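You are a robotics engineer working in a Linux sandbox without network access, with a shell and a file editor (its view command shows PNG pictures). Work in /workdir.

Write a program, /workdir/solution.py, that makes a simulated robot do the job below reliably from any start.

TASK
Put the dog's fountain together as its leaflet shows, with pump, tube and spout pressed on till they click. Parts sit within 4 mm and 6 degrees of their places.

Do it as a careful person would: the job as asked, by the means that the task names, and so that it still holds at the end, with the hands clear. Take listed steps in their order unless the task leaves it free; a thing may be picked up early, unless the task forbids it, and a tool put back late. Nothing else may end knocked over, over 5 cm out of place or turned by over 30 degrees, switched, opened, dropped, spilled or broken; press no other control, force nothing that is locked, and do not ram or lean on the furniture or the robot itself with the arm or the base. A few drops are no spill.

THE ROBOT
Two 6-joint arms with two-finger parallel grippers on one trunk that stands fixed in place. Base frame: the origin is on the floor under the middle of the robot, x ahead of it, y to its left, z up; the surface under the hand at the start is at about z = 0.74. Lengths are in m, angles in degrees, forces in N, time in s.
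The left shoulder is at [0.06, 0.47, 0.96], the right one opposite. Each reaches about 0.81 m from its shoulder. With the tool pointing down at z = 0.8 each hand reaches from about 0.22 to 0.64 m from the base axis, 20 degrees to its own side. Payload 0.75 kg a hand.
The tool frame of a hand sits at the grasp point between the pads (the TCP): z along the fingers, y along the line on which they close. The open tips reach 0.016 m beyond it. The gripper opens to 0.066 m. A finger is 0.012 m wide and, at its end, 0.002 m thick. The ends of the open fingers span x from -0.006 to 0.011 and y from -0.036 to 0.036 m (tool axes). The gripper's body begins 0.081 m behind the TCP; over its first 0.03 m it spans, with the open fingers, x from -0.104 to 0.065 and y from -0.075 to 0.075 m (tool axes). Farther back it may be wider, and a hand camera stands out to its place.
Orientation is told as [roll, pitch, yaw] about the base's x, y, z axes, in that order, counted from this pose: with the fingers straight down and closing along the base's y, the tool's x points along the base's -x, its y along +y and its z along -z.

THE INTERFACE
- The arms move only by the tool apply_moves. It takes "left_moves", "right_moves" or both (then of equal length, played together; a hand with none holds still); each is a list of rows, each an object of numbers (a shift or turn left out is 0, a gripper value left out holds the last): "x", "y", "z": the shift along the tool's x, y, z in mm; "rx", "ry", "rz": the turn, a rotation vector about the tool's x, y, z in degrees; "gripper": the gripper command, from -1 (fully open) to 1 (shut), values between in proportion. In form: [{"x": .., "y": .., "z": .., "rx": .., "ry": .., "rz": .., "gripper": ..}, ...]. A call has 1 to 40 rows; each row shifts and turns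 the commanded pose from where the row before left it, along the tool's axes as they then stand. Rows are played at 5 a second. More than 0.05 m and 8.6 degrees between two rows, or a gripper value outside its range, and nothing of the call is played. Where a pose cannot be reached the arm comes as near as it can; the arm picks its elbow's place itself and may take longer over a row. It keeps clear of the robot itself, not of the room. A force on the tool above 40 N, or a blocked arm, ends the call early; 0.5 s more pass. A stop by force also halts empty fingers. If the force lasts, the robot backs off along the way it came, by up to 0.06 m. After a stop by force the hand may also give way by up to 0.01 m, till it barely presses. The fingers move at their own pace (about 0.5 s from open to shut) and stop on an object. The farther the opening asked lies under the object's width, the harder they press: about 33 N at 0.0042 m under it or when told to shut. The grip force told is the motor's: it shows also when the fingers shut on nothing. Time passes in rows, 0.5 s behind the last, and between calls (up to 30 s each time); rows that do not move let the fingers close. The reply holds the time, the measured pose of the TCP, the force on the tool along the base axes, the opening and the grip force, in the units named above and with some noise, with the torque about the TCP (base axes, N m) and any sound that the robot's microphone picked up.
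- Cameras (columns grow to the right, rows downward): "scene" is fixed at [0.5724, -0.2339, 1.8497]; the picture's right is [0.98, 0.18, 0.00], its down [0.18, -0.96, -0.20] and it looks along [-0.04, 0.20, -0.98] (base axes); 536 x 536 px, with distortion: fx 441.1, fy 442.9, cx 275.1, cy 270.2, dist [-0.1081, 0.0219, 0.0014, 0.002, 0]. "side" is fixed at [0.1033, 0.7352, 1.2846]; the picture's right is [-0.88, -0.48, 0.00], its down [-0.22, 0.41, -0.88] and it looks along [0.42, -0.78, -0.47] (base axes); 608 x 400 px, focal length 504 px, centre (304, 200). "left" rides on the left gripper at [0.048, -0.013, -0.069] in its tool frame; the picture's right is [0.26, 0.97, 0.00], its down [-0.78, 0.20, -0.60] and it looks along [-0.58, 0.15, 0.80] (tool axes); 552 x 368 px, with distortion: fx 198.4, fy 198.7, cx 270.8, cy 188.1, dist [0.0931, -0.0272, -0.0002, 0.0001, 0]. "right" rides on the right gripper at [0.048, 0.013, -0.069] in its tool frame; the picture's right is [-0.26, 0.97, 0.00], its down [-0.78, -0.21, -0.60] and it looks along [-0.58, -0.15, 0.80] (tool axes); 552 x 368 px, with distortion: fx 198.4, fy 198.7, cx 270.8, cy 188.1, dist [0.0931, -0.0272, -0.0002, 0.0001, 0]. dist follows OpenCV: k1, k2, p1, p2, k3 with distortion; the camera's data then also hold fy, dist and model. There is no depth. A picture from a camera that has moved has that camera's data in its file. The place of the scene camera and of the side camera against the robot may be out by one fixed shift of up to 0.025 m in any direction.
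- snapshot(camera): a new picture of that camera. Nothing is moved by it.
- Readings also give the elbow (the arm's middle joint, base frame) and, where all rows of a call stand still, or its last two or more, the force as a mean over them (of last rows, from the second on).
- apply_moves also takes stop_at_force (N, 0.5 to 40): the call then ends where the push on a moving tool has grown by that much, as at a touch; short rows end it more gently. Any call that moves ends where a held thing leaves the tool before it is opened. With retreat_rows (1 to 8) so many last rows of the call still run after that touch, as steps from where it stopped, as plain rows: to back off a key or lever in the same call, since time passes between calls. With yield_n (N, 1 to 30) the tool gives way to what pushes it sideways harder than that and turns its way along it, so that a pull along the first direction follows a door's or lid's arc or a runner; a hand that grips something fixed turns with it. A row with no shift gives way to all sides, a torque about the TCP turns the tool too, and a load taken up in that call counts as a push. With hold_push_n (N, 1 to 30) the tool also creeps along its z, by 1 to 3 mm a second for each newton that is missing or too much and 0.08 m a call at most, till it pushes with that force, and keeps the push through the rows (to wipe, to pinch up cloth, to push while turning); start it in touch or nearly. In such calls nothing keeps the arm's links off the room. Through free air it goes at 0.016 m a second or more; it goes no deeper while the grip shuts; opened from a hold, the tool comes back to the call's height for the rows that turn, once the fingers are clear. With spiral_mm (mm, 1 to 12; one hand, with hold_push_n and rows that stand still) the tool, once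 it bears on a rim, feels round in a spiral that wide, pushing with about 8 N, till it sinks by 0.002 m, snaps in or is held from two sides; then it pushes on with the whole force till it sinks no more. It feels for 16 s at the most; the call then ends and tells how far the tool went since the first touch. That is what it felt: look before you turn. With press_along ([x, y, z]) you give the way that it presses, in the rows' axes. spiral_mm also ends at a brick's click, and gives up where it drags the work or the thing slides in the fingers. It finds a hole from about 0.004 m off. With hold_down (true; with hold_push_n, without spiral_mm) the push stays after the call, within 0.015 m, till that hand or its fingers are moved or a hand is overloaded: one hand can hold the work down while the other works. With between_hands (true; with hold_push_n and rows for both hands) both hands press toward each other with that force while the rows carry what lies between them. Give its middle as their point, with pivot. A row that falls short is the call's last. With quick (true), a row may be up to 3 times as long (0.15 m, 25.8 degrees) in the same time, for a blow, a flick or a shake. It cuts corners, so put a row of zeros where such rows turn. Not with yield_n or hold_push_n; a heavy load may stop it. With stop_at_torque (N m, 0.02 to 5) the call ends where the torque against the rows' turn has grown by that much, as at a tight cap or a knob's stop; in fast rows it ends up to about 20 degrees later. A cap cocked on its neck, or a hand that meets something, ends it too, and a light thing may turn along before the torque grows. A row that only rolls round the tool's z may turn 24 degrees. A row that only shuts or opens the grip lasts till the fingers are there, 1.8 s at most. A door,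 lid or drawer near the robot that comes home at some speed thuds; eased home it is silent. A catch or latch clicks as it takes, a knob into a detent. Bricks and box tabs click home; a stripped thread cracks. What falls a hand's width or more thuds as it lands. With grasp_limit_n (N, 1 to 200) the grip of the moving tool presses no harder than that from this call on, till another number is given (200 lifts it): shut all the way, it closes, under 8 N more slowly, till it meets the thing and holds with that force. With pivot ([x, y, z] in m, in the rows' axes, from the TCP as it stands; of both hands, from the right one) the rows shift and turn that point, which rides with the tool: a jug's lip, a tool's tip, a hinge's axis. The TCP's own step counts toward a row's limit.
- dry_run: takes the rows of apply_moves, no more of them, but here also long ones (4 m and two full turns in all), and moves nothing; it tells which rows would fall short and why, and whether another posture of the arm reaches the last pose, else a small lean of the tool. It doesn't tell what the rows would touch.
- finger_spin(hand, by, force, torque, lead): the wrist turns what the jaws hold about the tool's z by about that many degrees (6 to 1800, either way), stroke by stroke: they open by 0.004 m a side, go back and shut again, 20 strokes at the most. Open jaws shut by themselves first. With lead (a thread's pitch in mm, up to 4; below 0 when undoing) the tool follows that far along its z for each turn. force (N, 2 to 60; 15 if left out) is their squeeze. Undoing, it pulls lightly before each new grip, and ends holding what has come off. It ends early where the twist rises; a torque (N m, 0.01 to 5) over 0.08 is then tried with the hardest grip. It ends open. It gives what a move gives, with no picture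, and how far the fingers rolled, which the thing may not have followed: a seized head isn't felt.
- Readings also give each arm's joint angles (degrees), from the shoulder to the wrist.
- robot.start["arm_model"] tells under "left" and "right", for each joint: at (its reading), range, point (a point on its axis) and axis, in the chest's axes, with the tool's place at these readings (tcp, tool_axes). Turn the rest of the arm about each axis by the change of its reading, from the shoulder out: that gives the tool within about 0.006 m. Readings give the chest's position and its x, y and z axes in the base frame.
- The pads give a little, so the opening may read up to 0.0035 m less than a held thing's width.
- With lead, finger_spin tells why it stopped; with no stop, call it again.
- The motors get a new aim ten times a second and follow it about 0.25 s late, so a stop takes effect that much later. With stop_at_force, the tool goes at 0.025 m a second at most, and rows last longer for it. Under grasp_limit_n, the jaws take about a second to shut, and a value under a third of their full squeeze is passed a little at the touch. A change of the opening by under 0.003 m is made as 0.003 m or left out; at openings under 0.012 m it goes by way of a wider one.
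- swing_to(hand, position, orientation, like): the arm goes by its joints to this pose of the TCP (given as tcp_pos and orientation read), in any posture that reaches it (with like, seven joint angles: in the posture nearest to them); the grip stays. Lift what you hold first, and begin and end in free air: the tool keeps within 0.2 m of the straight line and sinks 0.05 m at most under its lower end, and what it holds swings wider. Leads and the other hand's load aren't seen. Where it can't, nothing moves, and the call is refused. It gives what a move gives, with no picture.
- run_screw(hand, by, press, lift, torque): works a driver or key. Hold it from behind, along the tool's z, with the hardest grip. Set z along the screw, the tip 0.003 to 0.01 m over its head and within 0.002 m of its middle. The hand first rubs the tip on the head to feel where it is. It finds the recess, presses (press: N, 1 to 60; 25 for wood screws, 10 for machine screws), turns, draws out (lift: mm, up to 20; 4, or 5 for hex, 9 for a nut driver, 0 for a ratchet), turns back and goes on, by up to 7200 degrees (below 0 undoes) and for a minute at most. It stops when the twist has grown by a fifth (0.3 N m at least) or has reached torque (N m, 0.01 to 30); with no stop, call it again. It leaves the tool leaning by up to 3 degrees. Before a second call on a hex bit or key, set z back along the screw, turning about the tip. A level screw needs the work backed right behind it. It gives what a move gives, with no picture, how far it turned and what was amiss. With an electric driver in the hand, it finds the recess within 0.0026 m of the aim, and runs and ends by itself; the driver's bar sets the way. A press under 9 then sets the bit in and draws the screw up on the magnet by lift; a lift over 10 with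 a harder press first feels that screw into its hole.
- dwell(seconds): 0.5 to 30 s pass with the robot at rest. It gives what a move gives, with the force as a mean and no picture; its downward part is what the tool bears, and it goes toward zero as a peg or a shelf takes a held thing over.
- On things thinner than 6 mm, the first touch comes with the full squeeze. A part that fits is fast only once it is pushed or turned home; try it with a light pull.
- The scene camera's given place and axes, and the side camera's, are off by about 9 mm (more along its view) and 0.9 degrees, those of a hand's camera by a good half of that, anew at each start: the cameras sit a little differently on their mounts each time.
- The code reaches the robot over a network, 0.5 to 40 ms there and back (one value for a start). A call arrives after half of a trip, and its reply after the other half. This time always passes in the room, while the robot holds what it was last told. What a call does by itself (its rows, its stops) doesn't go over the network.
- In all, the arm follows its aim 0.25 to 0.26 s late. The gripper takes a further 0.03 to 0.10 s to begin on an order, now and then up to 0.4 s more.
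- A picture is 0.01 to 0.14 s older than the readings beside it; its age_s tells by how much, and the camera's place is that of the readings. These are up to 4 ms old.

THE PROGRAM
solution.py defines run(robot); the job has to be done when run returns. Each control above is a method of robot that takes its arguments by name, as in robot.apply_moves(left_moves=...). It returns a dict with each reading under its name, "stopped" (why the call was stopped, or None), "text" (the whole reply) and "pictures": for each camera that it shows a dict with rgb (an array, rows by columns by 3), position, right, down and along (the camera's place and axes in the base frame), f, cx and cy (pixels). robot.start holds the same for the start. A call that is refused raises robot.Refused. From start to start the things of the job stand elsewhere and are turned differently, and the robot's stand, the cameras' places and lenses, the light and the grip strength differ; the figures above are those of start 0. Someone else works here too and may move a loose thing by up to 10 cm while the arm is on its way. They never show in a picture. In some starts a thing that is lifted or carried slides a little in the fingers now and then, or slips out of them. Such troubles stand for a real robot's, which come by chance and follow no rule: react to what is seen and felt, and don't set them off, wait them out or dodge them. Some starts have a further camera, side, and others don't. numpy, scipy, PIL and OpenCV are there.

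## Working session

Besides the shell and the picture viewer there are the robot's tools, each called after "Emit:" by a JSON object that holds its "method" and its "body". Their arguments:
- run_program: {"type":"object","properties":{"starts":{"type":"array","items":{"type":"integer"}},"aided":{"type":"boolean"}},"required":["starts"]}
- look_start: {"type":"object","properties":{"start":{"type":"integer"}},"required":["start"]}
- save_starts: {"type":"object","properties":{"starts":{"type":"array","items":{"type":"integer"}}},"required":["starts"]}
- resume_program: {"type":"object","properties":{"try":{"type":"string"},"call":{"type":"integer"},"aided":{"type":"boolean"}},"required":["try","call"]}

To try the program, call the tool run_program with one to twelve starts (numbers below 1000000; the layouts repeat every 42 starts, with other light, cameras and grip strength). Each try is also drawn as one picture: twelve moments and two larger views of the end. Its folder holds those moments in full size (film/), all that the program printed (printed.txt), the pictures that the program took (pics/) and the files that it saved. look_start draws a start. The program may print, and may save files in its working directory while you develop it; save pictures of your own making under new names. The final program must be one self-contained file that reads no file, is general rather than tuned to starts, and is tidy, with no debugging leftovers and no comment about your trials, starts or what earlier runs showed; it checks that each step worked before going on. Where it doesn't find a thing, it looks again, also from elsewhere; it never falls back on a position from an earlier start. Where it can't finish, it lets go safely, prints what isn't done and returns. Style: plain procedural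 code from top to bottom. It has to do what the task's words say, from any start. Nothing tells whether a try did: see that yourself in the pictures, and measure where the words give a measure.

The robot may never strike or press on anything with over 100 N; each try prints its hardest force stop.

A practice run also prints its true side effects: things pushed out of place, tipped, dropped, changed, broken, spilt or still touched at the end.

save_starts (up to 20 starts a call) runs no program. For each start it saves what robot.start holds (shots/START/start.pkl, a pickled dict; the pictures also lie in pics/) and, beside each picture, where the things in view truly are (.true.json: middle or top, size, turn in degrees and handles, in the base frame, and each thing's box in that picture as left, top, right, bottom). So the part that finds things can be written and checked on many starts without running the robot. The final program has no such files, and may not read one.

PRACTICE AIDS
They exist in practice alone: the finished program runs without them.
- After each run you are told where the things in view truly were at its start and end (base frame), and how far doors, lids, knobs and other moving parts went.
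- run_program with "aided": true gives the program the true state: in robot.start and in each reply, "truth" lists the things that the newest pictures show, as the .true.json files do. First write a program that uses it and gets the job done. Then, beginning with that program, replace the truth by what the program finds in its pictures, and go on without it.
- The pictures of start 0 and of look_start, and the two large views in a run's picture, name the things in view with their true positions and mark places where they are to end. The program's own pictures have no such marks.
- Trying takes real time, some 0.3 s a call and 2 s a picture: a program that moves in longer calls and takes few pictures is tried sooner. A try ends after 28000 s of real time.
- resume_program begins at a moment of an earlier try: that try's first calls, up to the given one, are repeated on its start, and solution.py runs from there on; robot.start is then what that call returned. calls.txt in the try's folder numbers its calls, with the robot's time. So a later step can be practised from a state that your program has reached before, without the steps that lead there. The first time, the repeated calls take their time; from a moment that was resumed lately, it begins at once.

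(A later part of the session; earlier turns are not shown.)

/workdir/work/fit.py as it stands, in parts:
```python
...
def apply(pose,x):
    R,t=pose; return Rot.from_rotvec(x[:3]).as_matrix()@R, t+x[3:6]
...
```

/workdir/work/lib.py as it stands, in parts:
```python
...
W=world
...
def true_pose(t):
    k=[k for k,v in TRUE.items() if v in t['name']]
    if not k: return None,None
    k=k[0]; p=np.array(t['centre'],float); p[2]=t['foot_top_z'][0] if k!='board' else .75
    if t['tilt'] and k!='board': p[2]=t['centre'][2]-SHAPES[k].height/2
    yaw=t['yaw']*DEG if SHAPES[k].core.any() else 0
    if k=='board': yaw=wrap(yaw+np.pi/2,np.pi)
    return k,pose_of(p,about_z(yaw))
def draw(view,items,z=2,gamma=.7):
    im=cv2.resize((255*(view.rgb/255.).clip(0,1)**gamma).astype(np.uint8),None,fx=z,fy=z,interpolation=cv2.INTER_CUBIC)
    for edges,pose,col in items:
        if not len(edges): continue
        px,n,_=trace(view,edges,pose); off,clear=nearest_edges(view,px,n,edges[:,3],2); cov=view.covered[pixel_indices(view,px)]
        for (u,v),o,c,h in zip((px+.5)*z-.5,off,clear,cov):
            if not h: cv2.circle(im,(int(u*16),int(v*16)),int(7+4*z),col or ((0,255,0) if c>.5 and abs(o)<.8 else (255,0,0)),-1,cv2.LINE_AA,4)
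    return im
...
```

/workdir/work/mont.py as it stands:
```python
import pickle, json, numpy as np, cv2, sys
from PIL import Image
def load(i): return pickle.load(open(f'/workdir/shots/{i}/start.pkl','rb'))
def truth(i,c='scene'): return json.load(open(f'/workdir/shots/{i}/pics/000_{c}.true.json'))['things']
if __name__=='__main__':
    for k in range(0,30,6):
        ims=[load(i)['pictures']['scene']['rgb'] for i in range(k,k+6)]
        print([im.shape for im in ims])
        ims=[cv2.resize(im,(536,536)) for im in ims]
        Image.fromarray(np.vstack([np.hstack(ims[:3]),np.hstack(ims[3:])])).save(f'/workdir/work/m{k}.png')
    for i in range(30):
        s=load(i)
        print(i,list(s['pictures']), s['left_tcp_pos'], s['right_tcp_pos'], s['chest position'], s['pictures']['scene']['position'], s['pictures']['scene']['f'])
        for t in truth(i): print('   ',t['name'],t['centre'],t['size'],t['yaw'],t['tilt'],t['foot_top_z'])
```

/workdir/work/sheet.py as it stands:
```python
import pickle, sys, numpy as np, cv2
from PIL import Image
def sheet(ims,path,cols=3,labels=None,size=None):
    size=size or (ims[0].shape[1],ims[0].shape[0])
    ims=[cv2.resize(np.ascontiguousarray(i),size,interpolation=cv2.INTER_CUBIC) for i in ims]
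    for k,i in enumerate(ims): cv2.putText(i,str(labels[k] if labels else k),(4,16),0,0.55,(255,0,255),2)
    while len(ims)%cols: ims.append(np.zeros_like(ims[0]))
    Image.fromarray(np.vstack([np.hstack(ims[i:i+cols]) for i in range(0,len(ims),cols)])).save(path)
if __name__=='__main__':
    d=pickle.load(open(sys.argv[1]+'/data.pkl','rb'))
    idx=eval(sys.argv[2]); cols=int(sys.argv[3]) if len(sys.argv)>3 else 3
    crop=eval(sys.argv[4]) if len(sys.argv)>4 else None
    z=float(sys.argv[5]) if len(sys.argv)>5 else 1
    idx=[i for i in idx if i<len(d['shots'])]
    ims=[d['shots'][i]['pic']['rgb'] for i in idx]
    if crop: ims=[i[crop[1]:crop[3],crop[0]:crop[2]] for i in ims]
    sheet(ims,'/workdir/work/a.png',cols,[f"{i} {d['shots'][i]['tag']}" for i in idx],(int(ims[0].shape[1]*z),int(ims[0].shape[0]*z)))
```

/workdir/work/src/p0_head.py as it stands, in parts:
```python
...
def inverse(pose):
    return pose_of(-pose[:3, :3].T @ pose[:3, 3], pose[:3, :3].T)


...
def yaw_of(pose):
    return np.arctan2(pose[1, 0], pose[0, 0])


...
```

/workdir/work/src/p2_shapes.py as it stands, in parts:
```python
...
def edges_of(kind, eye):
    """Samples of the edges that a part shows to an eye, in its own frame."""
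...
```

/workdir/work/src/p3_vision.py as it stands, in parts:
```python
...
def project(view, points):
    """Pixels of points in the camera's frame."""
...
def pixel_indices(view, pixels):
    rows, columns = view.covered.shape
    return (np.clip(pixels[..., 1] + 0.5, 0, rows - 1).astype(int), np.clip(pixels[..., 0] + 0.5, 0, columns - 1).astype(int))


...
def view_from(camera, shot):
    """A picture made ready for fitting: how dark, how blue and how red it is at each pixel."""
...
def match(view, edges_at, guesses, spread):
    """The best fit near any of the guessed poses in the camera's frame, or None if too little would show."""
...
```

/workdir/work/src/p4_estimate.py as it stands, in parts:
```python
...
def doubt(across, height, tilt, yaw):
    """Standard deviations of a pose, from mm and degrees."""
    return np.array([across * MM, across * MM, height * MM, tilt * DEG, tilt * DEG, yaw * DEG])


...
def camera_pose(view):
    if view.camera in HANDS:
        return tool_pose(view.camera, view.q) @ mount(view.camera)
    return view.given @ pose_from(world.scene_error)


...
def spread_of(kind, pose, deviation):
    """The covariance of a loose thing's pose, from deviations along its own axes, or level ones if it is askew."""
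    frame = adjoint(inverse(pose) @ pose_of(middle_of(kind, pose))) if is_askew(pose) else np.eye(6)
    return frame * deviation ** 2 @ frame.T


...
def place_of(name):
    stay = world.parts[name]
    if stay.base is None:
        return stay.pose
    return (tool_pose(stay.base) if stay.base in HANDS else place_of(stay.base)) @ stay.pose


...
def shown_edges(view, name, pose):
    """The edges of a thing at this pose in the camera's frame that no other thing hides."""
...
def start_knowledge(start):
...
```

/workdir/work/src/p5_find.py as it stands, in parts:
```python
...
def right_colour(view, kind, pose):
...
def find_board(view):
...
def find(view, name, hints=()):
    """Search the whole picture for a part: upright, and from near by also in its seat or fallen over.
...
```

```bash
cd /workdir/work; sed -n '/advance plate/,$p' ../runs/049_start88/log.txt | cut -c1-190 | head -130
```

```text
 423 advance plate t=509 cpu=41
 430   look #70 r ok  tray:0.84/107/2[ 0.3 -0.1 -0.6] ba se fi tu | off[-0.1 -1.  45.5] t0.1 T[-1. -2.] z46 t0 y-1
 430   pick_up right plate lean 20 at [ 559.4 -304.2  749.6]
 435     look #71 r ok  plat:0.81/124/6[-0.1 -1.3 -0.7] T[ 557. -302.  762.] t0
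 439     look #72 r ok  plat:0.79/118/3[ 0.1 -0.8 -0.6] T[ 557. -302.  762.] t0
 447     look #73 r ok  plat:0.73/85/0[-0.2 -0.1  0.1] tr ba | in[-0.1 -0.1 23.7] t0.9 T[ 554. -302.  902.] t1
 447   pick_up w=30.9
 447   insert right plate d=0.635
 452     look #74 r ok  plat:0.51/61/7[-1.2 -0.8  1. ] | in[ 0.1 -0.2 28.2] t0.6 T[-5.  -0.1] z107 t1 y12
 462     settle True [ 0.1  0.1 -1.6] yaw 0.1 ang 0.1 T[-1.4  0.2] z114 t1 y11
 471     settle True [-0.6 -0.1  1.6] yaw -0.2 ang 0.3 T[-2.  1.] z79 t1 y10
 475     sink [1.7 2.8 7.2] F[ 0.  -0.9  7.2]
 478     look #75 r ok  plat:0.51/60/3[-0.8 -0.6  0.8] | in[ 0.3 -0.2 28.4] t1.1 T[-3.  -1.1] z122 t1 y11
 490     settle True [ 0.  -0.9 -1.6] yaw -0.1 ang 1.2 T[0. 0.] z110 t2 y10
 496     sink [ 1.9  1.5 30.6] F[-2.  -1.4  6.8]
 499     look #76 r ok  plat:0.48/57/4[-0.8 -0.5  0.8] | in[ 0.4 -0.2 27.6] t1.8 T[-3.6 -0.3] z117 t1 y10
 507     settle True [ 0.1 -0.2  0. ] yaw 0.1 ang 0.5 T[-2.  1.] z114 t1 y10
 513     settle True [ 0.6 -0.2  0.9] yaw -0.2 ang 0.4 T[-1.4  0.2] z79 t1 y10
 518     sink [2.7 2.4 7.4] F[-0.9 -2.   2.3]
 521     look #77 r ok  plat:0.71/90/41[-0.1 -0.   0.1] plat:0.72/90/1[-0.1 -0.   0.1] | in[ 0.5 -0.4 27.6] t0.5 T[-10.   -0.2] z119 t0 y10
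 525     settle False [ 2.4  2.6 19.1] yaw -0.1 ang 1.8 T[ 6.2 -1.5] z132 t2 y0
 530     sink [ 2.7  2.1 35.9] F[-4.1 -4.7  5.9]
 533     look #78 r ok  plat:0.71/91/7[ 0.1  0.1 -0.1] | in[ 0.5 -0.4 26.8] t5.1 T[-4.8  1.3] z106 t5 y0
 535     settle True [ 0.   0.3 -1.6] yaw 0.2 ang 0.2 T[12.4  2. ] z114 t0 y0
 539     sink [ 2.   2.3 37.4] F[0.9 2.5 6. ]
 542     look #79 r ok  plat:0.68/85/1[ 0.3  0.2 -0.3] | in[ 0.5 -0.4 26.5] t1.5 T[ 9.8 -1.2] z118 t1 y0
 549     settle True [ 0.1  0.1 -0.7] yaw 0.2 ang 0.4 T[14.8 -1.1] z116 t0 y0
 554     sink [ 1.6  1.8 37.8] F[ -8.6 -10.    2.1]
 557     look #80 r ok  plat:0.70/88/0[ 0.3  0.2 -0.2] | in[ 0.4 -0.4 26.5] t0.6 T[10.   0.2] z117 t1 y0
 560     settle True [-0.  -0.2  0.1] yaw -0.0 ang 0.5 T[7.4 1.9] z116 t0 y0
 566     sink [ 1.5  1.9 38.1] F[-12.1 -14.1   0.5]
 569     look #81 r ok  plat:0.69/86/0[ 0.2  0.2 -0.2] | in[ 0.4 -0.4 26.5] t0.4 T[13.   1.3] z123 t1 y0
 575     settle True [-0.   0.1  1. ] yaw -0.1 ang 0.3 T[11.8 -2.2] z116 t0 y0
 580     sink [ 1.5  1.8 37.6] F[-13.5 -15.    2.5]
 583     look #82 r ok  plat:0.67/83/0[ 0.2  0.2 -0.2] | in[ 0.3 -0.4 26.5] t0.7 T[11.2 -1.4] z119 t1 y0
 589     settle True [ 0.2  0.2 -0.9] yaw 0.1 ang 0.3 T[10.3  3. ] z115 t1 y0
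 593     sink [ 1.7  2.4 37.8] F[-11.8 -13.9   3. ]
 593 >> Trouble: the plate does not go in.
 593 regroup [66.0, 29.3]
 596   look #83 r ok  plat:0.71/87/0[ 0.1  0.1 -0.1] | in[ 0.3 -0.3 26.4] t0.5 T[13.2  2.7] z104 t1 y0
 596   set_down right plate ()
 601     look #84 r ok  plat:0.73/92/2[ 0.1  0.3 -0.3] | in[ 0.2 -0.4 29.7] t0.4 T[ 555. -303.  789.] t0
 607     sink [ 2.  -0.6 -0.6] F[ 1.1 -1.1  2.7]
 612     look #85 r ok  plat:0.83/143/1[ 0.5  0.3 -1.1] T[ 559. -302.  762.] t0
 614 advance plate t=696 cpu=48
 620   look #87 r ok  tray:0.59/82/1[ 0.  -0.1 -0.2] basi:0.89/96/49 tube:0.75/40/30 | off[-0.1 -1.  45.4] t0.1 T[-0.2 -1.4] z46 t0 y-1
 620   pick_up right plate lean 20 at [ 560.5 -305.5  749.9]
 625     look #88 r ok  plat:0.81/126/2[ 0.5  0.4 -0.9] T[ 559. -302.  762.] t0
 630     settle True [ 0.7 -1.   2. ] yaw -0.1 ang 0.5
 632     look #89 r ok  plat:0.79/119/1[ 0.3  0.4 -0.8] T[ 559. -302.  762.] t0
 632     settle True [ 0.4 -1.2  2.2] yaw 0.0 ang 0.4
 639     look #90 r ok  plat:0.75/88/0[ 0.1  0.3 -0.2] tray:0.73/44/36 ba | in[ 0.2 -0.2 23.2] t0.5 T[ 560. -306.  906.] t1
 639   pick_up w=30.9
 639   insert right plate d=0.633
 644     look #91 r ok  plat:0.78/92/0[ 0.2  0.2 -0.2] | in[ 0.2 -0.2 23.2] t0.4 T[7.4 1.9] z117 t0 y-1
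 656     settle True [-0.   0.  -0.9] yaw 0.1 ang 0.5 T[8.6 0.4] z114 t1 y-1
 662     sink [ 1.3  1.5 34.9] F[-8.9 -9.9  3.4]
 665     look #92 r ok  plat:0.50/58/72[0.4 0.6 0.8] plat:0.68/76/20[ 0.  -0.1  0.1] | in[ 0.6 -0.6 22.3] t14.9 T[ 6.2 -1.5] z89 t14 y12
 671     settle True [-0.4 -0.1  0.7] yaw -0.0 ang 0.8 T[10.6 -0.6] z115 t1 y-1
 676     sink [ 1.8  2.5 38.7] F[-2.2 -3.9  5.3]
 679     look #93 r ok  plat:0.71/81/1[ 0.5  0.3 -0.3] | in[ 0.6 -0.6 22.4] t1.2 T[ 5.4 -2.1] z113 t1 y-1
 682     settle True [ 0.2 -0.1  0.5] yaw 0.2 ang 0.5 T[7.2 0.5] z115 t1 y-1
 687     sink [ 1.5  2.4 38.7] F[-3.1 -3.6  4. ]
 690     look #94 r ok  plat:0.70/80/1[ 0.5  0.2 -0.2] | in[ 0.5 -0.5 22.4] t0.1 T[9.4 1. ] z120 t0 y-1
 694     settle True [-0.1 -0.4  0.2] yaw -0.1 ang 1.0 T[ 7.6 -1.6] z114 t1 y-1
 699     sink [ 2.2  2.2 38.4] F[-5.7 -7.3  5.2]
 702     look #95 r ok  plat:0.71/81/0[ 0.4  0.1 -0.2] | in[ 0.4 -0.5 22.4] t0.3 T[ 8.4 -1. ] z119 t0 y-1
 704     settle True [-0.  -0.2 -0.7] yaw -0.1 ang 0.8 T[8.6 0.4] z114 t1 y-1
 709     sink [ 1.9  2.9 38.2] F[0.7 1.7 4.9]
 712     look #96 r ok  plat:0.72/82/0[ 0.4  0.1 -0.2] | in[ 0.4 -0.4 22.4] t0.2 T[ 7.6 -1.6] z119 t0 y-1
 714     settle True [ 0.1 -0.2  0.7] yaw -0.2 ang 0.5 T[11.1 -2.8] z116 t1 y-1
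 719     sink [ 2.   2.1 37.8] F[-10.1 -10.8   5.8]
 722     look #97 r ok  plat:0.71/80/0[ 0.3  0.  -0.1] | in[ 0.4 -0.4 22.3] t0.6 T[8.6 0.4] z118 t1 y0
 724     settle True [-0.2 -0.3  0.5] yaw 0.0 ang 0.4 T[4.4 0.9] z116 t1 y-1
 729     sink [ 1.6  2.  38.2] F[-6.4 -8.8  6. ]
 732     look #98 r ok  plat:0.71/79/0[ 0.3  0.  -0.1] | in[ 0.3 -0.4 22.3] t0.3 T[10.   0.2] z121 t1 y0
 735     settle True [0.2 0.3 0.3] yaw -0.0 ang 1.0 T[ 9.7 -2.6] z114 t1 y-1
 740     sink [ 1.4  1.6 38.4] F[ -8.1 -10.2   4.5]
 743     look #99 r ok  plat:0.72/81/0[ 0.3  0.1 -0.1] | in[ 0.3 -0.4 22.3] t0.6 T[ 5.6 -0.7] z117 t1 y0
 747     settle True [-0.4  0.  -0.5] yaw -0.0 ang 0.8 T[5.3 2.9] z115 t0 y-1
 752     sink [ 1.2  1.6 38. ] F[-8.1 -9.5  5. ]
 752 >> Trouble: the plate does not go in.
 752 regroup [66.0, 29.3]
 755   look #100 r ok  plat:0.71/79/0[ 0.2  0.  -0.1] | in[ 0.3 -0.3 22.3] t0.5 T[8.2 2.6] z104 t0 y-1
 755   set_down right plate ()
 760     look #101 r ok  plat:0.75/84/0[ 0.   0.2 -0.1] | in[ 0.3 -0.3 22.4] t1.1 T[ 556. -305.  792.] t1
 767     sink [ 4.1 -2.1  1.9] F[ 1.1 -0.7  2.5]
 772     look #102 r ok  plat:0.86/153/1[ 0.5  0.3 -0.9] T[ 561. -305.  762.] t0
 774 advance plate t=854 cpu=56
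 780   look #104 r ok  tray:0.84/115/20[-0.  -0.4 -0.1] ba fi tu | off[-0.1 -1.1 45.4] t0.0 T[-0.8 -0.6] z46 t0 y-1
 780   pick_up right plate lean 20 at [ 563.6 -308.2  749.9]
 785     look #105 r ok  plat:0.80/122/1[ 0.3  0.2 -0.6] T[ 561. -305.  762.] t0
 793     look #106 r ok  plat:0.79/118/1[ 0.2  0.3 -0.8] T[ 561. -305.  762.] t0
 794     settle True [ 0.1 -0.8  2.3] yaw -0.2 ang 0.5
 802     look #107 r ok  plat:0.75/89/0[ 0.1  0.2 -0.1] tr ba tu | in[-0.1 -0.1 23.3] t0.4 T[ 564. -307.  909.] t1
 802   pick_up w=31.1
 802   insert right plate d=0.627
 807     look #108 r ok  plat:0.78/92/0[ 0.2  0.1 -0.2] | in[-0.1 -0.1 23.3] t0.2 T[0. 0.] z122 t0 y0
 819     settle True [0.3 0.5 0.3] yaw 0.3 ang 1.2 T[0.8 0.6] z115 t1 y0
 824     settle True [ 0.   0.2 -1.3] yaw 0.3 ang 0.5 T[0. 0.] z75 t1 y1
 826     sink [-0.1  0.3  0.8] F[-6.5 -7.4  3.7]
 831     look #109 r ok  plat:0.86/125/0[-0.  -0.   0.1] tu | off[-0.   0.1 68.5] t0.3 T[0. 0.] z68 t0 y1
 831 advance cap t=916 cpu=59
 834   pick_up right cap lean 20 at [ 316.9 -198.5  750.5]
 839     look #111 r ok  pl cap:0.85/44/1[0.2 0.3 0.3] ba tu T[ 314. -195.  763.] t0
 848     look #112 r ok  cap:0.85/44/1[ 0.4  0.4 -0. ] pl ba T[ 314. -195.  763.] t0
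 858     look #113 r ok  cap:0.81/37/2[ 1.   0.7 -1.1] pl | in[ 0.4 -0.  19.4] t1.0 T[ 317. -195.  908.] t2
 858   pick_up w=40.0
 858   insert right cap d=0.627
 861     look #114 r ok  plat:0.81/85/0[-0.1 -0.1  0.3] cap:0.74/34/2[ 0.7  0.8 -1.1] tu | in[ 0.4 -0.  19.4] t1.1 T[ 0.6 -0.8] z156 t1 | off[ 0.   0.1 68.2] t0.2 T[0. 0.] z68 t0 y1
 864     look #115 r ok  pl cap:0.74/34/1[ 0.7  0.8 -1. ] tu | in[ 0.4 -0.  19.4] t0.5 T[ 0.6 -0.8] z126 t2
 872     settle True [ 0.2 -0.2  1.3] yaw -0.1 ang 0.2 T[0. 0.] z111 t0
 875     sink [ 2.   2.2 14.9] F[-7.9 -7.7  6.9]
 878     look #116 r ok  pl cap:0.50/25/9[ 0.4  0.6 -1.1] | in[ 0.3 -0.  26.1] t0.9 T[0.8 0.6] z106 t9
 882     settle True [ 0.2 -0.1  0.5] yaw 0.0 ang 0.1 T[ 1.4 -0.2] z113 t8
 886     sink [2.2 3.2 7.3] F[-3.3 -1.9  6.5]
 889     look #117 r ok  pl cap:0.67/41/8[ 1.4  1.4 -2. ] tu | in[ 0.3 -0.3 24.2] t15.7 T[-1.6 -1.2] z114 t19
 891     settle True [0.3 0.  1.9] yaw -0.2 ang 0.6 T[ 0.6 -0.8] z115 t3
 896     sink [0.5 0.8 1.8] F[-7.3 -7.9 11.1]
 901       ** heard: snap
 901     press_home True [-2.  -2.7  0.5] F[-2.3 -1.3 22.9] cmd 21
 907 >> The fountain is put together.
 907 end t=999 real=1342 cpu=62
```

```bash
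cd /workdir/work; sed -n '1,58p;106,162p' ../runs/049_start84/log.txt | cut -c1-150; ls -la ../runs/049_start8[48]/ ; cat resume.txt
```

```text
   0 advance pump t=0 cpu=0
   6   find cap scene NONE
   6   find first filter scene NONE
   6   find second filter scene NONE
   6   find pump scene NONE
   6   find tube scene NONE
   9   look #1 l MISSING  tray:0.54/189/1[-6.   5.1 -2.3] ba T[608. 203. 762.] t0
  12   look #2 l ok  tray:0.93/339/1[ 0.2  0.1 -0.9] T[608. 203. 762.] t0
  15   look #3 l ok  tray:0.89/327/1[-0.  -0.1 -0.1] ba pl ri T[608. 203. 762.] t0
  18   look #4 l ok  ba tr pl ri
  22   look #5 r ok  plat:0.90/204/1[ 0.2  0.  -0.4] ba T[ 609. -341.  762.] t0
  25   look #6 r ok  plat:0.79/140/2[ 0.1  0.5 -1. ] ba tr T[ 609. -341.  762.] t0
  28   look #7 r ok  plat:0.83/207/1[ 0.4 -0.4 -0.7] T[ 609. -341.  762.] t0
  31   look #8 r ok  ba pl tr
  34   find cap scene NONE
  34   find first filter scene NONE
  34   find second filter scene NONE
  34   find pump scene NONE
  34   find tube scene NONE
  34   sweep cap
  37     find cap right NONE
  40     find cap right 0.83 [ 441.8 -266.   750. ] t0 T[ 435. -269.  763.] t0
  43   look #12 r ok  pl ba ri cap:0.69/35/1[ 0.3  0.3 -0.4] T[ 435. -269.  763.] t0
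  43   sweep first filter
  46     find first filter right NONE
  49     find first filter right NONE
  52     find first filter right NONE
  56     find first filter left 0.91 [448.  311.9 750. ] t0 T[443. 308. 757.] t0
  59   look #17 l ok  tr firs:0.87/70/0[ 0.   0.1 -0. ] T[443. 308. 757.] t0
  59   sweep second filter
  63     find second filter right NONE
  66     find second filter right NONE
  69     find second filter right NONE
  73     find second filter left 0.72 [387.5 141.1 750. ] t0 T[383. 138. 757.] t0
  76   look #22 l ok  tr ba seco:0.91/73/1[ 0.2  0.  -0.2] fi ri T[383. 138. 757.] t0
  76   sweep pump
  80     find pump right 0.79 [394.7  48.9 750. ] t0 T[388.  44. 770.] t0
  84   look #24 l ok  ba tr se pump:0.77/62/3[-0.3 -0.3 -0. ] pl ri T[388.  44. 770.] t0
  84   sweep tube
  88     find tube right NONE
  91     find tube right 0.85 [ 388.2 -127.4  750. ] t0 T[ 381. -131.  788.] t0
  94   look #27 r ok  ba pl ri tr ca tube:0.62/47/2[-0.2  0.4  0. ] T[ 381. -131.  788.] t0
  97   find cap scene NONE
  97   find second filter scene NONE
  97   find pump scene 0.52 [688.2 118.1 741.4] t0
  97   find tube scene NONE
 100   look #29 r ok  pl ba ri cap:0.68/34/0[ 0.3  0.1 -0.3] tu T[ 435. -269.  763.] t0
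 104   look #30 l ok  tr ba seco:0.82/66/0[ 0.1 -0.  -0.3] fi ri pu T[383. 138. 757.] t0
 107   look #31 l MISSING  tr ba
 110   look #32 l MISSING  tr ba pump:0.45/29/10[-9.3 25.4  2.7]
 110   find pump scene NONE
 110   sweep pump
 113     find pump left NONE
 116     find pump left NONE
 120     find pump right NONE
 123     find pump right 0.78 [392.8  49.2 750. ] t0 T[388.  44. 770.] t0
 127   look #37 l ok  ba tr se pump:0.79/63/1[ 0.  -0.2 -0. ] pl ri T[388.  44. 770.] t0
 127   shift_basin right [568.9 -52.9] -> [ 508.9 -112.9] r0
 263   look #59 l ok  tr ba seco:0.86/69/0[ 0.1 -0.  -0.2] fi pl ri T[383. 138. 757.] t0
 263   pick_up right ring lean 5 at [ 336.7 -194.   749.7]
 269     look #60 r ok  ring:0.79/80/0[ 0.2  0.3 -0.3] ba ca tr pu tu T[ 330. -198.  761.] t0
 273     look #61 r ok  ring:0.81/83/0[-0.1  0.2 -0.1] ba ca tr tu T[ 330. -198.  761.] t0
 280     !! stopped in row 5 (right hand): the held thing left the tool; the comma w 0.066 0.0497 t=622.7  T[ 332. -197.  761.] t0
 284     look #62 r MISSING  ba pl ca tr pu tu | in[ 0.4  0.5 13.9] t3.0 T[ 332. -197.  761.] t0
 284 >> Trouble: the ring has slipped in the fingers.
 284 regroup [66.0, 49.7]
 286 advance ring t=628 cpu=203
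 290   find ring scene 0.70 [509.8  52.2 750. ] t0
 290   find cap scene NONE
 290   find second filter scene 0.50 [ 517.3 -238.8  750. ] t0
 290   find tube scene NONE
 293   look #64 l MISSING  tr ba tu
 296   look #65 l MISSING  ba tr pl fi pu
 296   find ring scene 0.59 [ 338.8 -193.2  750. ] t0 T[ 332. -197.  761.] t0
 300   look #66 r ok  ba pl ring:0.80/79/0[0. 0. 0.] ca tr pu tu T[ 332. -197.  761.] t0
 303   look #67 r MISSING  ba pl ca pu
 306   look #68 r MISSING  pl ba ca ri tr pu tu
 306   find second filter scene NONE
 306   sweep second filter
 309     find second filter right NONE
 312     find second filter right NONE
 316     find second filter left NONE
 320     find second filter right 0.66 [ 506.8 -116.9  747.4] t0
 323   look #73 r MISSING  ba pl seco:0.69/23/1[-0.6  0.6 -3.2] tr pu
 326   look #74 r MISSING  ba pl seco:0.60/20/0[-0.   0.6 -2.3] pu tr tu fi
 326   find second filter scene NONE
 326   sweep second filter
 329     find second filter right NONE
 332     find second filter right NONE
 335     find second filter right NONE
 338     find second filter right NONE
 341     find second filter right 0.64 [ 509.5 -110.8  751.3] t51
 344   look #80 r MISSING  ba tr seco:0.58/14/9[ -2.    0.7 -12.2] pu ri tu fi
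 347   look #81 r MISSING  ba pl ri pu ca
 350   look #82 r MISSING  ba tr seco:0.64/20/3[-0.5 -1.2 -3.4] pu ca tu
 354   look #83 r MISSING  ba pl seco:0.62/19/13[ -1.3 -10.8 -15.2] pu ri ca tu
 357   look #84 r MISSING  ba pl tr seco:0.56/14/0[1.9 0.5 1. ] pu ca tu
 357   sweep second filter
 360     find second filter right NONE
 363     find second filter right NONE
 366     find second filter right NONE
 369     find second filter right NONE
 372     find second filter right NONE
 375     find second filter right NONE
 378     find second filter right 0.68 [604.8  94.  764.4] t38
 382   look #92 l MISSING  tr fi
 385   look #93 l MISSING  tr ba pl pu
 388   look #94 l MISSING  tr fi
 392   look #95 l MISSING  tr ba pl fi pu ri tu
 395   look #96 l MISSING  tr fi
 395   sweep second filter
 398     find second filter left 0.92 [387.1 142.3 750. ] t0 T[383. 138. 757.] t0
 401   look #98 l ok  tr ba seco:0.81/65/0[ 0.1 -0.2 -0.3] fi pl T[383. 138. 757.] t0
 401   pick_up right ring lean 5 at [ 338.9 -192.8  749.9]
 407     look #99 r ok  ring:0.81/83/0[ 0.1  0.2 -0.1] ba ca tr pu tu T[ 332. -197.  761.] t0
../runs/049_start84/:
total 62532
drwxr-xr-x   2 agent agent     4096 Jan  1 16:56 .
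drwxr-xr-x 168 agent agent     4096 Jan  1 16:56 ..
-rw-r--r--   1 agent agent    21872 Jan  1  1970 calls.txt
-rw-r--r--   1 agent agent    12230 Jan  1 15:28 ck_0.pkl
-rw-r--r--   1 agent agent 15438490 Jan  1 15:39 ck_153.pkl
-rw-r--r--   1 agent agent 15462332 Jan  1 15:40 ck_173.pkl
-rw-r--r--   1 agent agent 15641236 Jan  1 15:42 ck_252.pkl
-rw-r--r--   1 agent agent 15782348 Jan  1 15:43 ck_286.pkl
-rw-r--r--   1 agent agent  1125759 Jan  1  1970 film.png
-rw-r--r--   1 agent agent    19956 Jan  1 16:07 log.txt
-rw-r--r--   1 agent agent   497751 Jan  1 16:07 plays.pkl
-rw-r--r--   1 agent agent      115 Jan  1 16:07 printed.txt
-rw-r--r--   1 agent agent       67 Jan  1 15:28 solution.py

../runs/049_start88/:
total 62344
drwxr-xr-x   2 agent agent     4096 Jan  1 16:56 .
drwxr-xr-x 168 agent agent     4096 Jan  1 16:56 ..
-rw-r--r--   1 agent agent    20514 Jan  1  1970 calls.txt
-rw-r--r--   1 agent agent    12230 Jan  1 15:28 ck_0.pkl
-rw-r--r--   1 agent agent 15496317 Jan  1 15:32 ck_104.pkl
-rw-r--r--   1 agent agent 15613483 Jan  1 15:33 ck_149.pkl
-rw-r--r--   1 agent agent 15782001 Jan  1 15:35 ck_206.pkl
-rw-r--r--   1 agent agent 15411565 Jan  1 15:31 ck_67.pkl
-rw-r--r--   1 agent agent   947602 Jan  1  1970 film.png
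-rw-r--r--   1 agent agent    17640 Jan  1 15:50 log.txt
-rw-r--r--   1 agent agent   501818 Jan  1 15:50 plays.pkl
-rw-r--r--   1 agent agent      100 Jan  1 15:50 printed.txt
-rw-r--r--   1 agent agent       67 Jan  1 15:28 solution.py
041_start3/ck_347.pkl
```

Emit:
{"method": "save_starts", "body": {"starts": [84]}}

```text
shots/84: start.pkl, pics/000_scene.true.json, pics/000_right.true.json, pics/000_left.true.json, pics/000_side.true.json
```

```bash
cd /workdir/work; cat tscene.py; ls ../shots | tr '\n' ' '; du -sh ../runs ../shots; df -h /workdir | tail -1
```

```text
# first scene picture of every recorded run (one per start number) -> what is found
from lib import *
from mont import load
runs={}
for p in sorted(glob.glob('/workdir/runs/0[2-9]*_start*/data.pkl')):
    if os.path.exists(os.path.dirname(p)+'/ck_0.pkl'): runs[int(p.split('start')[1].split('/')[0])]=p
for n in sorted(runs)[int(sys.argv[1])::2]:
    d=pickle.load(open(runs[n],'rb'))[0]
    if d['cam']!='scene' or not d['truth']: continue
    start_knowledge(load(0)); v=view_from('scene',d['pic']); T=[true_pose(t) for t in d['truth']]
    f=find_board(v); res={'board':f}
    for name in PARTS: res[name]=find(v,name) if f else None
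    off=np.median([place_of(nm)[:2,3]-[P for k,P in T if k==nm][0][:2,3] for nm in res if res[nm] and nm in [k for k,_ in T]],axis=0)
    txt=''
    for nm,f in res.items():
        C=[P for k,P in T if k==kind_of(nm)]
        if not f: txt+=f' {nm[:4]}:'+('MISS' if C else '-'); continue
        e=min([np.linalg.norm(place_of(nm)[:2,3]-off-P[:2,3]) for P in C] or [9])*1000
        y=abs(wrap(yaw_of(place_of(nm))-yaw_of(C[0]),np.pi))/DEG if C and not SHAPES[kind_of(nm)].round else 0
        if e>12 or y>3: txt+=f' {nm[:4]}:BAD({f.share:.2f},{e:.0f},{y:.0f})'
    print(n,txt,end=' | ',flush=True)
0 1 10 11 12 13 14 15 16 17 18 19 2 20 21 22 23 24 25 26 27 28 29 3 4 5 6 7 8 84 9 14G	../runs
125M	../shots
/dev/vda        252G   16G   66G  20% /
```

```bash
cd /workdir/work; export OMP_NUM_THREADS=1 OPENBLAS_NUM_THREADS=1; cat > t.py <<'EOF'
from lib import *
from mont import load
import json
n=int(sys.argv[1]); st=load(n); start_knowledge(st)
v=view_from('scene',st['pictures']['scene'])
print(v.white,v.grain,v.rgb.mean((0,1)))
f=find_board(v); print(f.share,place_of('board')[:3,3]*1000,yaw_of(place_of('board'))/DEG,W.scene_error/np.repeat([MM,DEG],3))
T=json.load(open(f'/workdir/shots/{n}/pics/000_scene.true.json')); T=T if isinstance(T,list) else T['things']
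items=[]
for name in PARTS:
    r=find(v,name); print(name,r and (round(r.share,2),place_of(name)[:3,3]*1000))
    if r: items.append((shown_edges(v,name,r.pose),r.pose,None))
items.append((shown_edges(v,'board',f.pose),f.pose,(0,0,255)))
for t in T:
    k,P=true_pose(t)
    if k and SHAPES[k].round:
        pose=inverse(camera_pose(v))@P
        g=match(v,lambda p:edges_of(k,inverse(p)[:3,3]),[pose],spread_of(k,P,doubt(8,3,.5,.01)))
        where=pixel_indices(v,project(v,apply(g.pose,SHAPES[k].flesh))); c=np.median(v.rgb[where],axis=0)/v.white
        print(k,'%.2f'%g.share,(camera_pose(v)@g.pose)[:3,3]*1000-P[:3,3]*1000,right_colour(v,k,g.pose),'%.2f %.2f'%(c.mean(),(c[2]-c[0])/(c[2]+c[0])))
cv2.imwrite('a.png',draw(v,items,2,1)[...,::-1])
EOF
python3 t.py 84
```

```text
[208.9 206.7 205.2] [1.  0.5 0.3] [136.  135.5 130.5]
0.7111014721531306 [490.3 -40.6 750. ] -2.585562817864695 [-0.1  8.2  5.8 -0.2  0.  -0.1]
basin (np.float64(0.81), array([569.6, -47.7, 750. ]))
tray (np.float64(0.75), array([617.1, 215.6, 750. ]))
plate (np.float64(0.88), array([ 615.5, -331.8,  750. ]))
ring (np.float64(0.81), array([ 336.5, -185.8,  750. ]))
cap (np.float64(0.74), array([ 441.2, -258.7,  750. ]))
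first filter None
second filter None
pump (np.float64(0.86), array([395.3,  55.9, 750. ]))
tube (np.float64(0.73), array([ 387.3, -120.3,  750. ]))
ring 0.80 [ 6.6 12.3 -0.4] True 0.51 0.37
filter 0.64 [ 8.4 11.   2.4] False 0.55 0.04
filter 0.63 [ 7.5 11.9  1.2] False 0.46 0.04
pump 0.89 [ 7.7 13.4 -0.8] True 0.29 0.05
tube 0.72 [ 6.8 12.3 -1.8] True 0.45 -0.09
cap 0.74 [5.8 9.1 1.1] True 0.64 0.41
```

View /workdir/work/a.png

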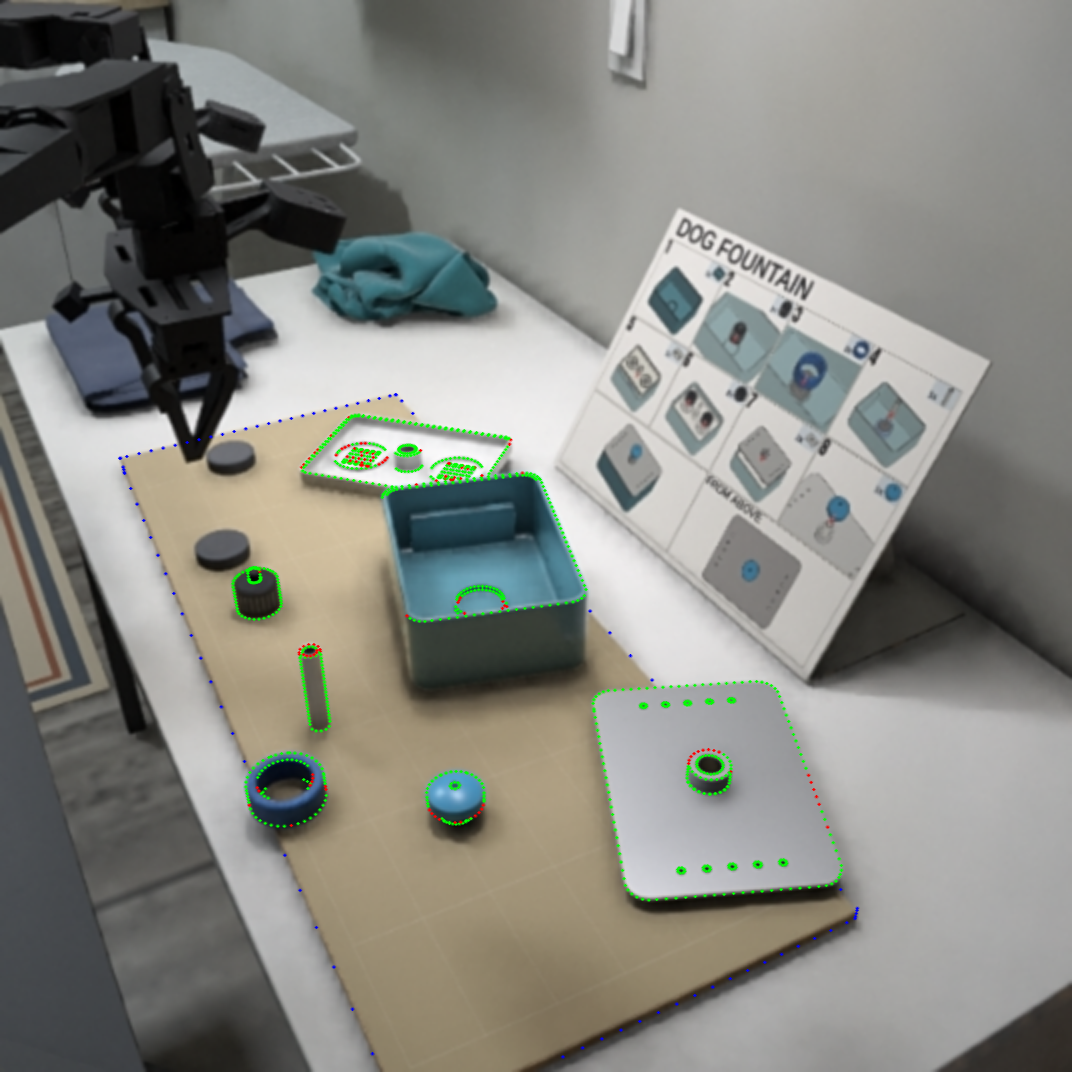

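```bash
cd /workdir/work; export OMP_NUM_THREADS=1 OPENBLAS_NUM_THREADS=1; cat > t2.py <<'EOF'
from lib import *
from mont import load
for n in list(range(30))+[84]:
    print(n,np.array(load(n)['pictures']['scene']['position'])*100,end=' | ')
w=pickle.load(open('/workdir/runs/049_start84/ck_153.pkl','rb'))
v=w['overview']; cv2.imwrite('a.png',v.rgb.astype(np.uint8)[...,::-1])
EOF
python3 t2.py
```

```text
0 [ 57.2 -23.4 185. ] | 1 [ 13.  -11.8 183. ] | 2 [ 34.9 -17.3 185.9] | 3 [ 31.1  -4.2 183.2] | 4 [ 30.2 -13.  183.1] | 5 [  8.4   1.6 215.7] | 6 [ 46.5 -17.2 183.7] | 7 [ 73.7 -33.  214.9] | 8 [ 50.5 -21.8 182. ] | 9 [ 63.2   9.  176.7] | 10 [ 50.8  20.5 184.5] | 11 [  5.7  13.1 181.3] | 12 [ 26.9  -2.2 184.4] | 13 [ 59.9  -0.1 188. ] | 14 [  3.8 -13.4 179.2] | 15 [  8.1  -6.5 177.5] | 16 [  6.2  11.6 177.3] | 17 [ 45.  -27.8 184.6] | 18 [ 21.1  -6.2 184.2] | 19 [ 19.8   6.6 185.5] | 20 [ 29.6 -27.5 183.9] | 21 [ 27.9   4.3 187.6] | 22 [ 26.6   9.  185. ] | 23 [ 61.6  -3.9 179.8] | 24 [ 69.  -10.1 183.3] | 25 [ 24.    6.9 186.4] | 26 [ 48.1 -16.4 184.8] | 27 [ 68.9 -27.4 175.4] | 28 [ 28.5  -4.9 185. ] | 29 [ 15.3 -16.  175.7] | 84 [ 19.1 -83.  141.1] | 
```

View /workdir/work/a.png

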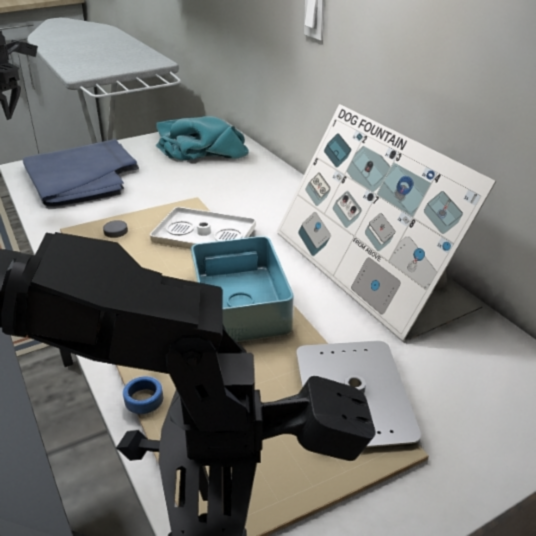

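Emit:
{"method": "save_starts", "body": {"starts": [126,127,128,129,130,131,132,133,134,135,136,137,138,139,140,141,142,143,144,145]}}

```text
shots/126: start.pkl, pics/000_scene.true.json, pics/000_right.true.json, pics/000_left.true.json, pics/000_side.true.json
shots/127: start.pkl, pics/000_scene.true.json, pics/000_right.true.json, pics/000_left.true.json, pics/000_side.true.json
shots/128: start.pkl, pics/000_scene.true.json, pics/000_right.true.json, pics/000_left.true.json, pics/000_side.true.json
shots/129: start.pkl, pics/000_scene.true.json, pics/000_right.true.json, pics/000_left.true.json, pics/000_side.true.json
shots/130: start.pkl, pics/000_scene.true.json, pics/000_right.true.json, pics/000_left.true.json, pics/000_side.true.json
shots/131: start.pkl, pics/000_scene.true.json, pics/000_right.true.json, pics/000_left.true.json, pics/000_side.true.json
shots/132: start.pkl, pics/000_scene.true.json, pics/000_right.true.json, pics/000_left.true.json, pics/000_side.true.json
shots/133: start.pkl, pics/000_scene.true.json, pics/000_right.true.json, pics/000_left.true.json, pics/000_side.true.json
shots/134: start.pkl, pics/000_scene.true.json, pics/000_right.true.json, pics/000_left.true.json, pics/000_side.true.json
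shots/135: start.pkl, pics/000_scene.true.json, pics/000_right.true.json, pics/000_left.true.json, pics/000_side.true.json
shots/136: start.pkl, pics/000_scene.true.json, pics/000_right.true.json, pics/000_left.true.json, pics/000_side.true.json
shots/137: start.pkl, pics/000_scene.true.json, pics/000_right.true.json, pics/000_left.true.json, pics/000_side.true.json
shots/138: start.pkl, pics/000_scene.true.json, pics/000_right.true.json, pics/000_left.true.json, pics/000_side.true.json
shots/139: start.pkl, pics/000_scene.true.json, pics/000_right.true.json, pics/000_left.true.json, pics/000_side.true.json
shots/140: start.pkl, pics/000_scene.true.json, pics/000_right.true.json, pics/000_left.true.json, pics/000_side.true.json
shots/141: start.pkl, pics/000_scene.true.json, pics/000_right.true.json, pics/000_left.true.json, pics/000_side.true.json
shots/142: start.pkl, pics/000_scene.true.json, pics/000_right.true.json, pics/000_left.true.json, pics/000_side.true.json
shots/143: start.pkl, pics/000_scene.true.json, pics/000_right.true.json, pics/000_left.true.json, pics/000_side.true.json
shots/144: start.pkl, pics/000_scene.true.json, pics/000_right.true.json, pics/000_left.true.json, pics/000_side.true.json
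shots/145: start.pkl, pics/000_scene.true.json, pics/000_right.true.json, pics/000_left.true.json, pics/000_side.true.json
```

Emit:
{"method": "save_starts", "body": {"starts": [168,169,170,171,172,173,174,175,176,177,178,179,180,181,182,183,184,185,186,187]}}

```text
shots/168: start.pkl, pics/000_scene.true.json, pics/000_right.true.json, pics/000_left.true.json, pics/000_side.true.json
shots/169: start.pkl, pics/000_scene.true.json, pics/000_right.true.json, pics/000_left.true.json, pics/000_side.true.json
shots/170: start.pkl, pics/000_scene.true.json, pics/000_right.true.json, pics/000_left.true.json, pics/000_side.true.json
shots/171: start.pkl, pics/000_scene.true.json, pics/000_right.true.json, pics/000_left.true.json, pics/000_side.true.json
shots/172: start.pkl, pics/000_scene.true.json, pics/000_right.true.json, pics/000_left.true.json, pics/000_side.true.json
shots/173: start.pkl, pics/000_scene.true.json, pics/000_right.true.json, pics/000_left.true.json, pics/000_side.true.json
shots/174: start.pkl, pics/000_scene.true.json, pics/000_right.true.json, pics/000_left.true.json, pics/000_side.true.json
shots/175: start.pkl, pics/000_scene.true.json, pics/000_right.true.json, pics/000_left.true.json, pics/000_side.true.json
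shots/176: start.pkl, pics/000_scene.true.json, pics/000_right.true.json, pics/000_left.true.json, pics/000_side.true.json
shots/177: start.pkl, pics/000_scene.true.json, pics/000_right.true.json, pics/000_left.true.json, pics/000_side.true.json
shots/178: start.pkl, pics/000_scene.true.json, pics/000_right.true.json, pics/000_left.true.json, pics/000_side.true.json
shots/179: start.pkl, pics/000_scene.true.json, pics/000_right.true.json, pics/000_left.true.json, pics/000_side.true.json
shots/180: start.pkl, pics/000_scene.true.json, pics/000_right.true.json, pics/000_left.true.json, pics/000_side.true.json
shots/181: start.pkl, pics/000_scene.true.json, pics/000_right.true.json, pics/000_left.true.json, pics/000_side.true.json
shots/182: start.pkl, pics/000_scene.true.json, pics/000_right.true.json, pics/000_left.true.json, pics/000_side.true.json
shots/183: start.pkl, pics/000_scene.true.json, pics/000_right.true.json, pics/000_left.true.json, pics/000_side.true.json
shots/184: start.pkl, pics/000_scene.true.json, pics/000_right.true.json, pics/000_left.true.json, pics/000_side.true.json
shots/185: start.pkl, pics/000_scene.true.json, pics/000_right.true.json, pics/000_left.true.json, pics/000_side.true.json
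shots/186: start.pkl, pics/000_scene.true.json, pics/000_right.true.json, pics/000_left.true.json, pics/000_side.true.json
shots/187: start.pkl, pics/000_scene.true.json, pics/000_right.true.json, pics/000_left.true.json, pics/000_side.true.json
```

Emit:
{"method": "save_starts", "body": {"starts": [420,841,1262,1683,2104,4205,8406,12607,16808,21009,42010,84011,126012,168013,210014,420015,630016,840017,882018,924019]}}

```text
shots/420: start.pkl, pics/000_scene.true.json, pics/000_right.true.json, pics/000_left.true.json, pics/000_side.true.json
shots/841: start.pkl, pics/000_scene.true.json, pics/000_right.true.json, pics/000_left.true.json, pics/000_side.true.json
shots/1262: start.pkl, pics/000_scene.true.json, pics/000_right.true.json, pics/000_left.true.json, pics/000_side.true.json
shots/1683: start.pkl, pics/000_scene.true.json, pics/000_right.true.json, pics/000_left.true.json, pics/000_side.true.json
shots/2104: start.pkl, pics/000_scene.true.json, pics/000_right.true.json, pics/000_left.true.json, pics/000_side.true.json
shots/4205: start.pkl, pics/000_scene.true.json, pics/000_right.true.json, pics/000_left.true.json, pics/000_side.true.json
shots/8406: start.pkl, pics/000_scene.true.json, pics/000_right.true.json, pics/000_left.true.json, pics/000_side.true.json
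shots/12607: start.pkl, pics/000_scene.true.json, pics/000_right.true.json, pics/000_left.true.json, pics/000_side.true.json
shots/16808: start.pkl, pics/000_scene.true.json, pics/000_right.true.json, pics/000_left.true.json, pics/000_side.true.json
shots/21009: start.pkl, pics/000_scene.true.json, pics/000_right.true.json, pics/000_left.true.json, pics/000_side.true.json
shots/42010: start.pkl, pics/000_scene.true.json, pics/000_right.true.json, pics/000_left.true.json, pics/000_side.true.json
shots/84011: start.pkl, pics/000_scene.true.json, pics/000_right.true.json, pics/000_left.true.json, pics/000_side.true.json
shots/126012: start.pkl, pics/000_scene.true.json, pics/000_right.true.json, pics/000_left.true.json, pics/000_side.true.json
shots/168013: start.pkl, pics/000_scene.true.json, pics/000_right.true.json, pics/000_left.true.json, pics/000_side.true.json
shots/210014: start.pkl, pics/000_scene.true.json, pics/000_right.true.json, pics/000_left.true.json, pics/000_side.true.json
shots/420015: start.pkl, pics/000_scene.true.json, pics/000_right.true.json, pics/000_left.true.json, pics/000_side.true.json
shots/630016: start.pkl, pics/000_scene.true.json, pics/000_right.true.json, pics/000_left.true.json, pics/000_side.true.json
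shots/840017: start.pkl, pics/000_scene.true.json, pics/000_right.true.json, pics/000_left.true.json, pics/000_side.true.json
shots/882018: start.pkl, pics/000_scene.true.json, pics/000_right.true.json, pics/000_left.true.json, pics/000_side.true.json
shots/924019: start.pkl, pics/000_scene.true.json, pics/000_right.true.json, pics/000_left.true.json, pics/000_side.true.json
```

```bash
cd /workdir/work; export OMP_NUM_THREADS=1 OPENBLAS_NUM_THREADS=1; cat > t2.py <<'EOF'
from lib import *
from mont import load
ns=sorted(int(d) for d in os.listdir('../shots'))
P={n:np.array(load(n)['pictures']['scene']['position']) for n in ns}
A=np.array(list(P.values())); print(len(A),A.min(0)*100,A.max(0)*100)
for n in ns:
    p=P[n]
    if p[2]<1.72 or abs(p[1])>.4 or p[0]<0: print(n,n%42,p*100,round(load(n)['pictures']['scene']['f']),load(n)['pictures']['scene']['rgb'].shape)
print({load(n)['pictures']['scene']['rgb'].shape for n in ns}, sum('side' in load(n)['pictures'] for n in ns))
S=np.array([load(n)['pictures']['side']['position'] for n in ns]); print(S.min(0)*100,S.max(0)*100)
EOF
python3 t2.py
```

```text
91 [ -5.3 -83.  141.1] [ 76.4  37.2 221.2]
84 0 [ 19.1 -83.  141.1] 598 (536, 536, 3)
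128 2 [ 33.8 -43.9 181.4] 500 (536, 536, 3)
135 9 [ -4.2   8.3 204.4] 653 (536, 536, 3)
137 11 [ -3.1  15.3 215.2] 653 (536, 536, 3)
168 0 [ 38.9 -42.1 180.2] 546 (536, 536, 3)
171 3 [ -5.   14.  210.3] 653 (536, 536, 3)
182 14 [ -5.3  10.4 210.5] 653 (536, 536, 3)
185 17 [ -1.5   3.  213.7] 653 (536, 536, 3)
186 18 [ 13.1 -41.9 211.4] 621 (536, 536, 3)
8406 6 [ 30.9 -41.2 182.6] 469 (536, 536, 3)
{(536, 536, 3)} 91
[ -24.6 -126.9  106.6] [ 36.  143.8 154.2]
```

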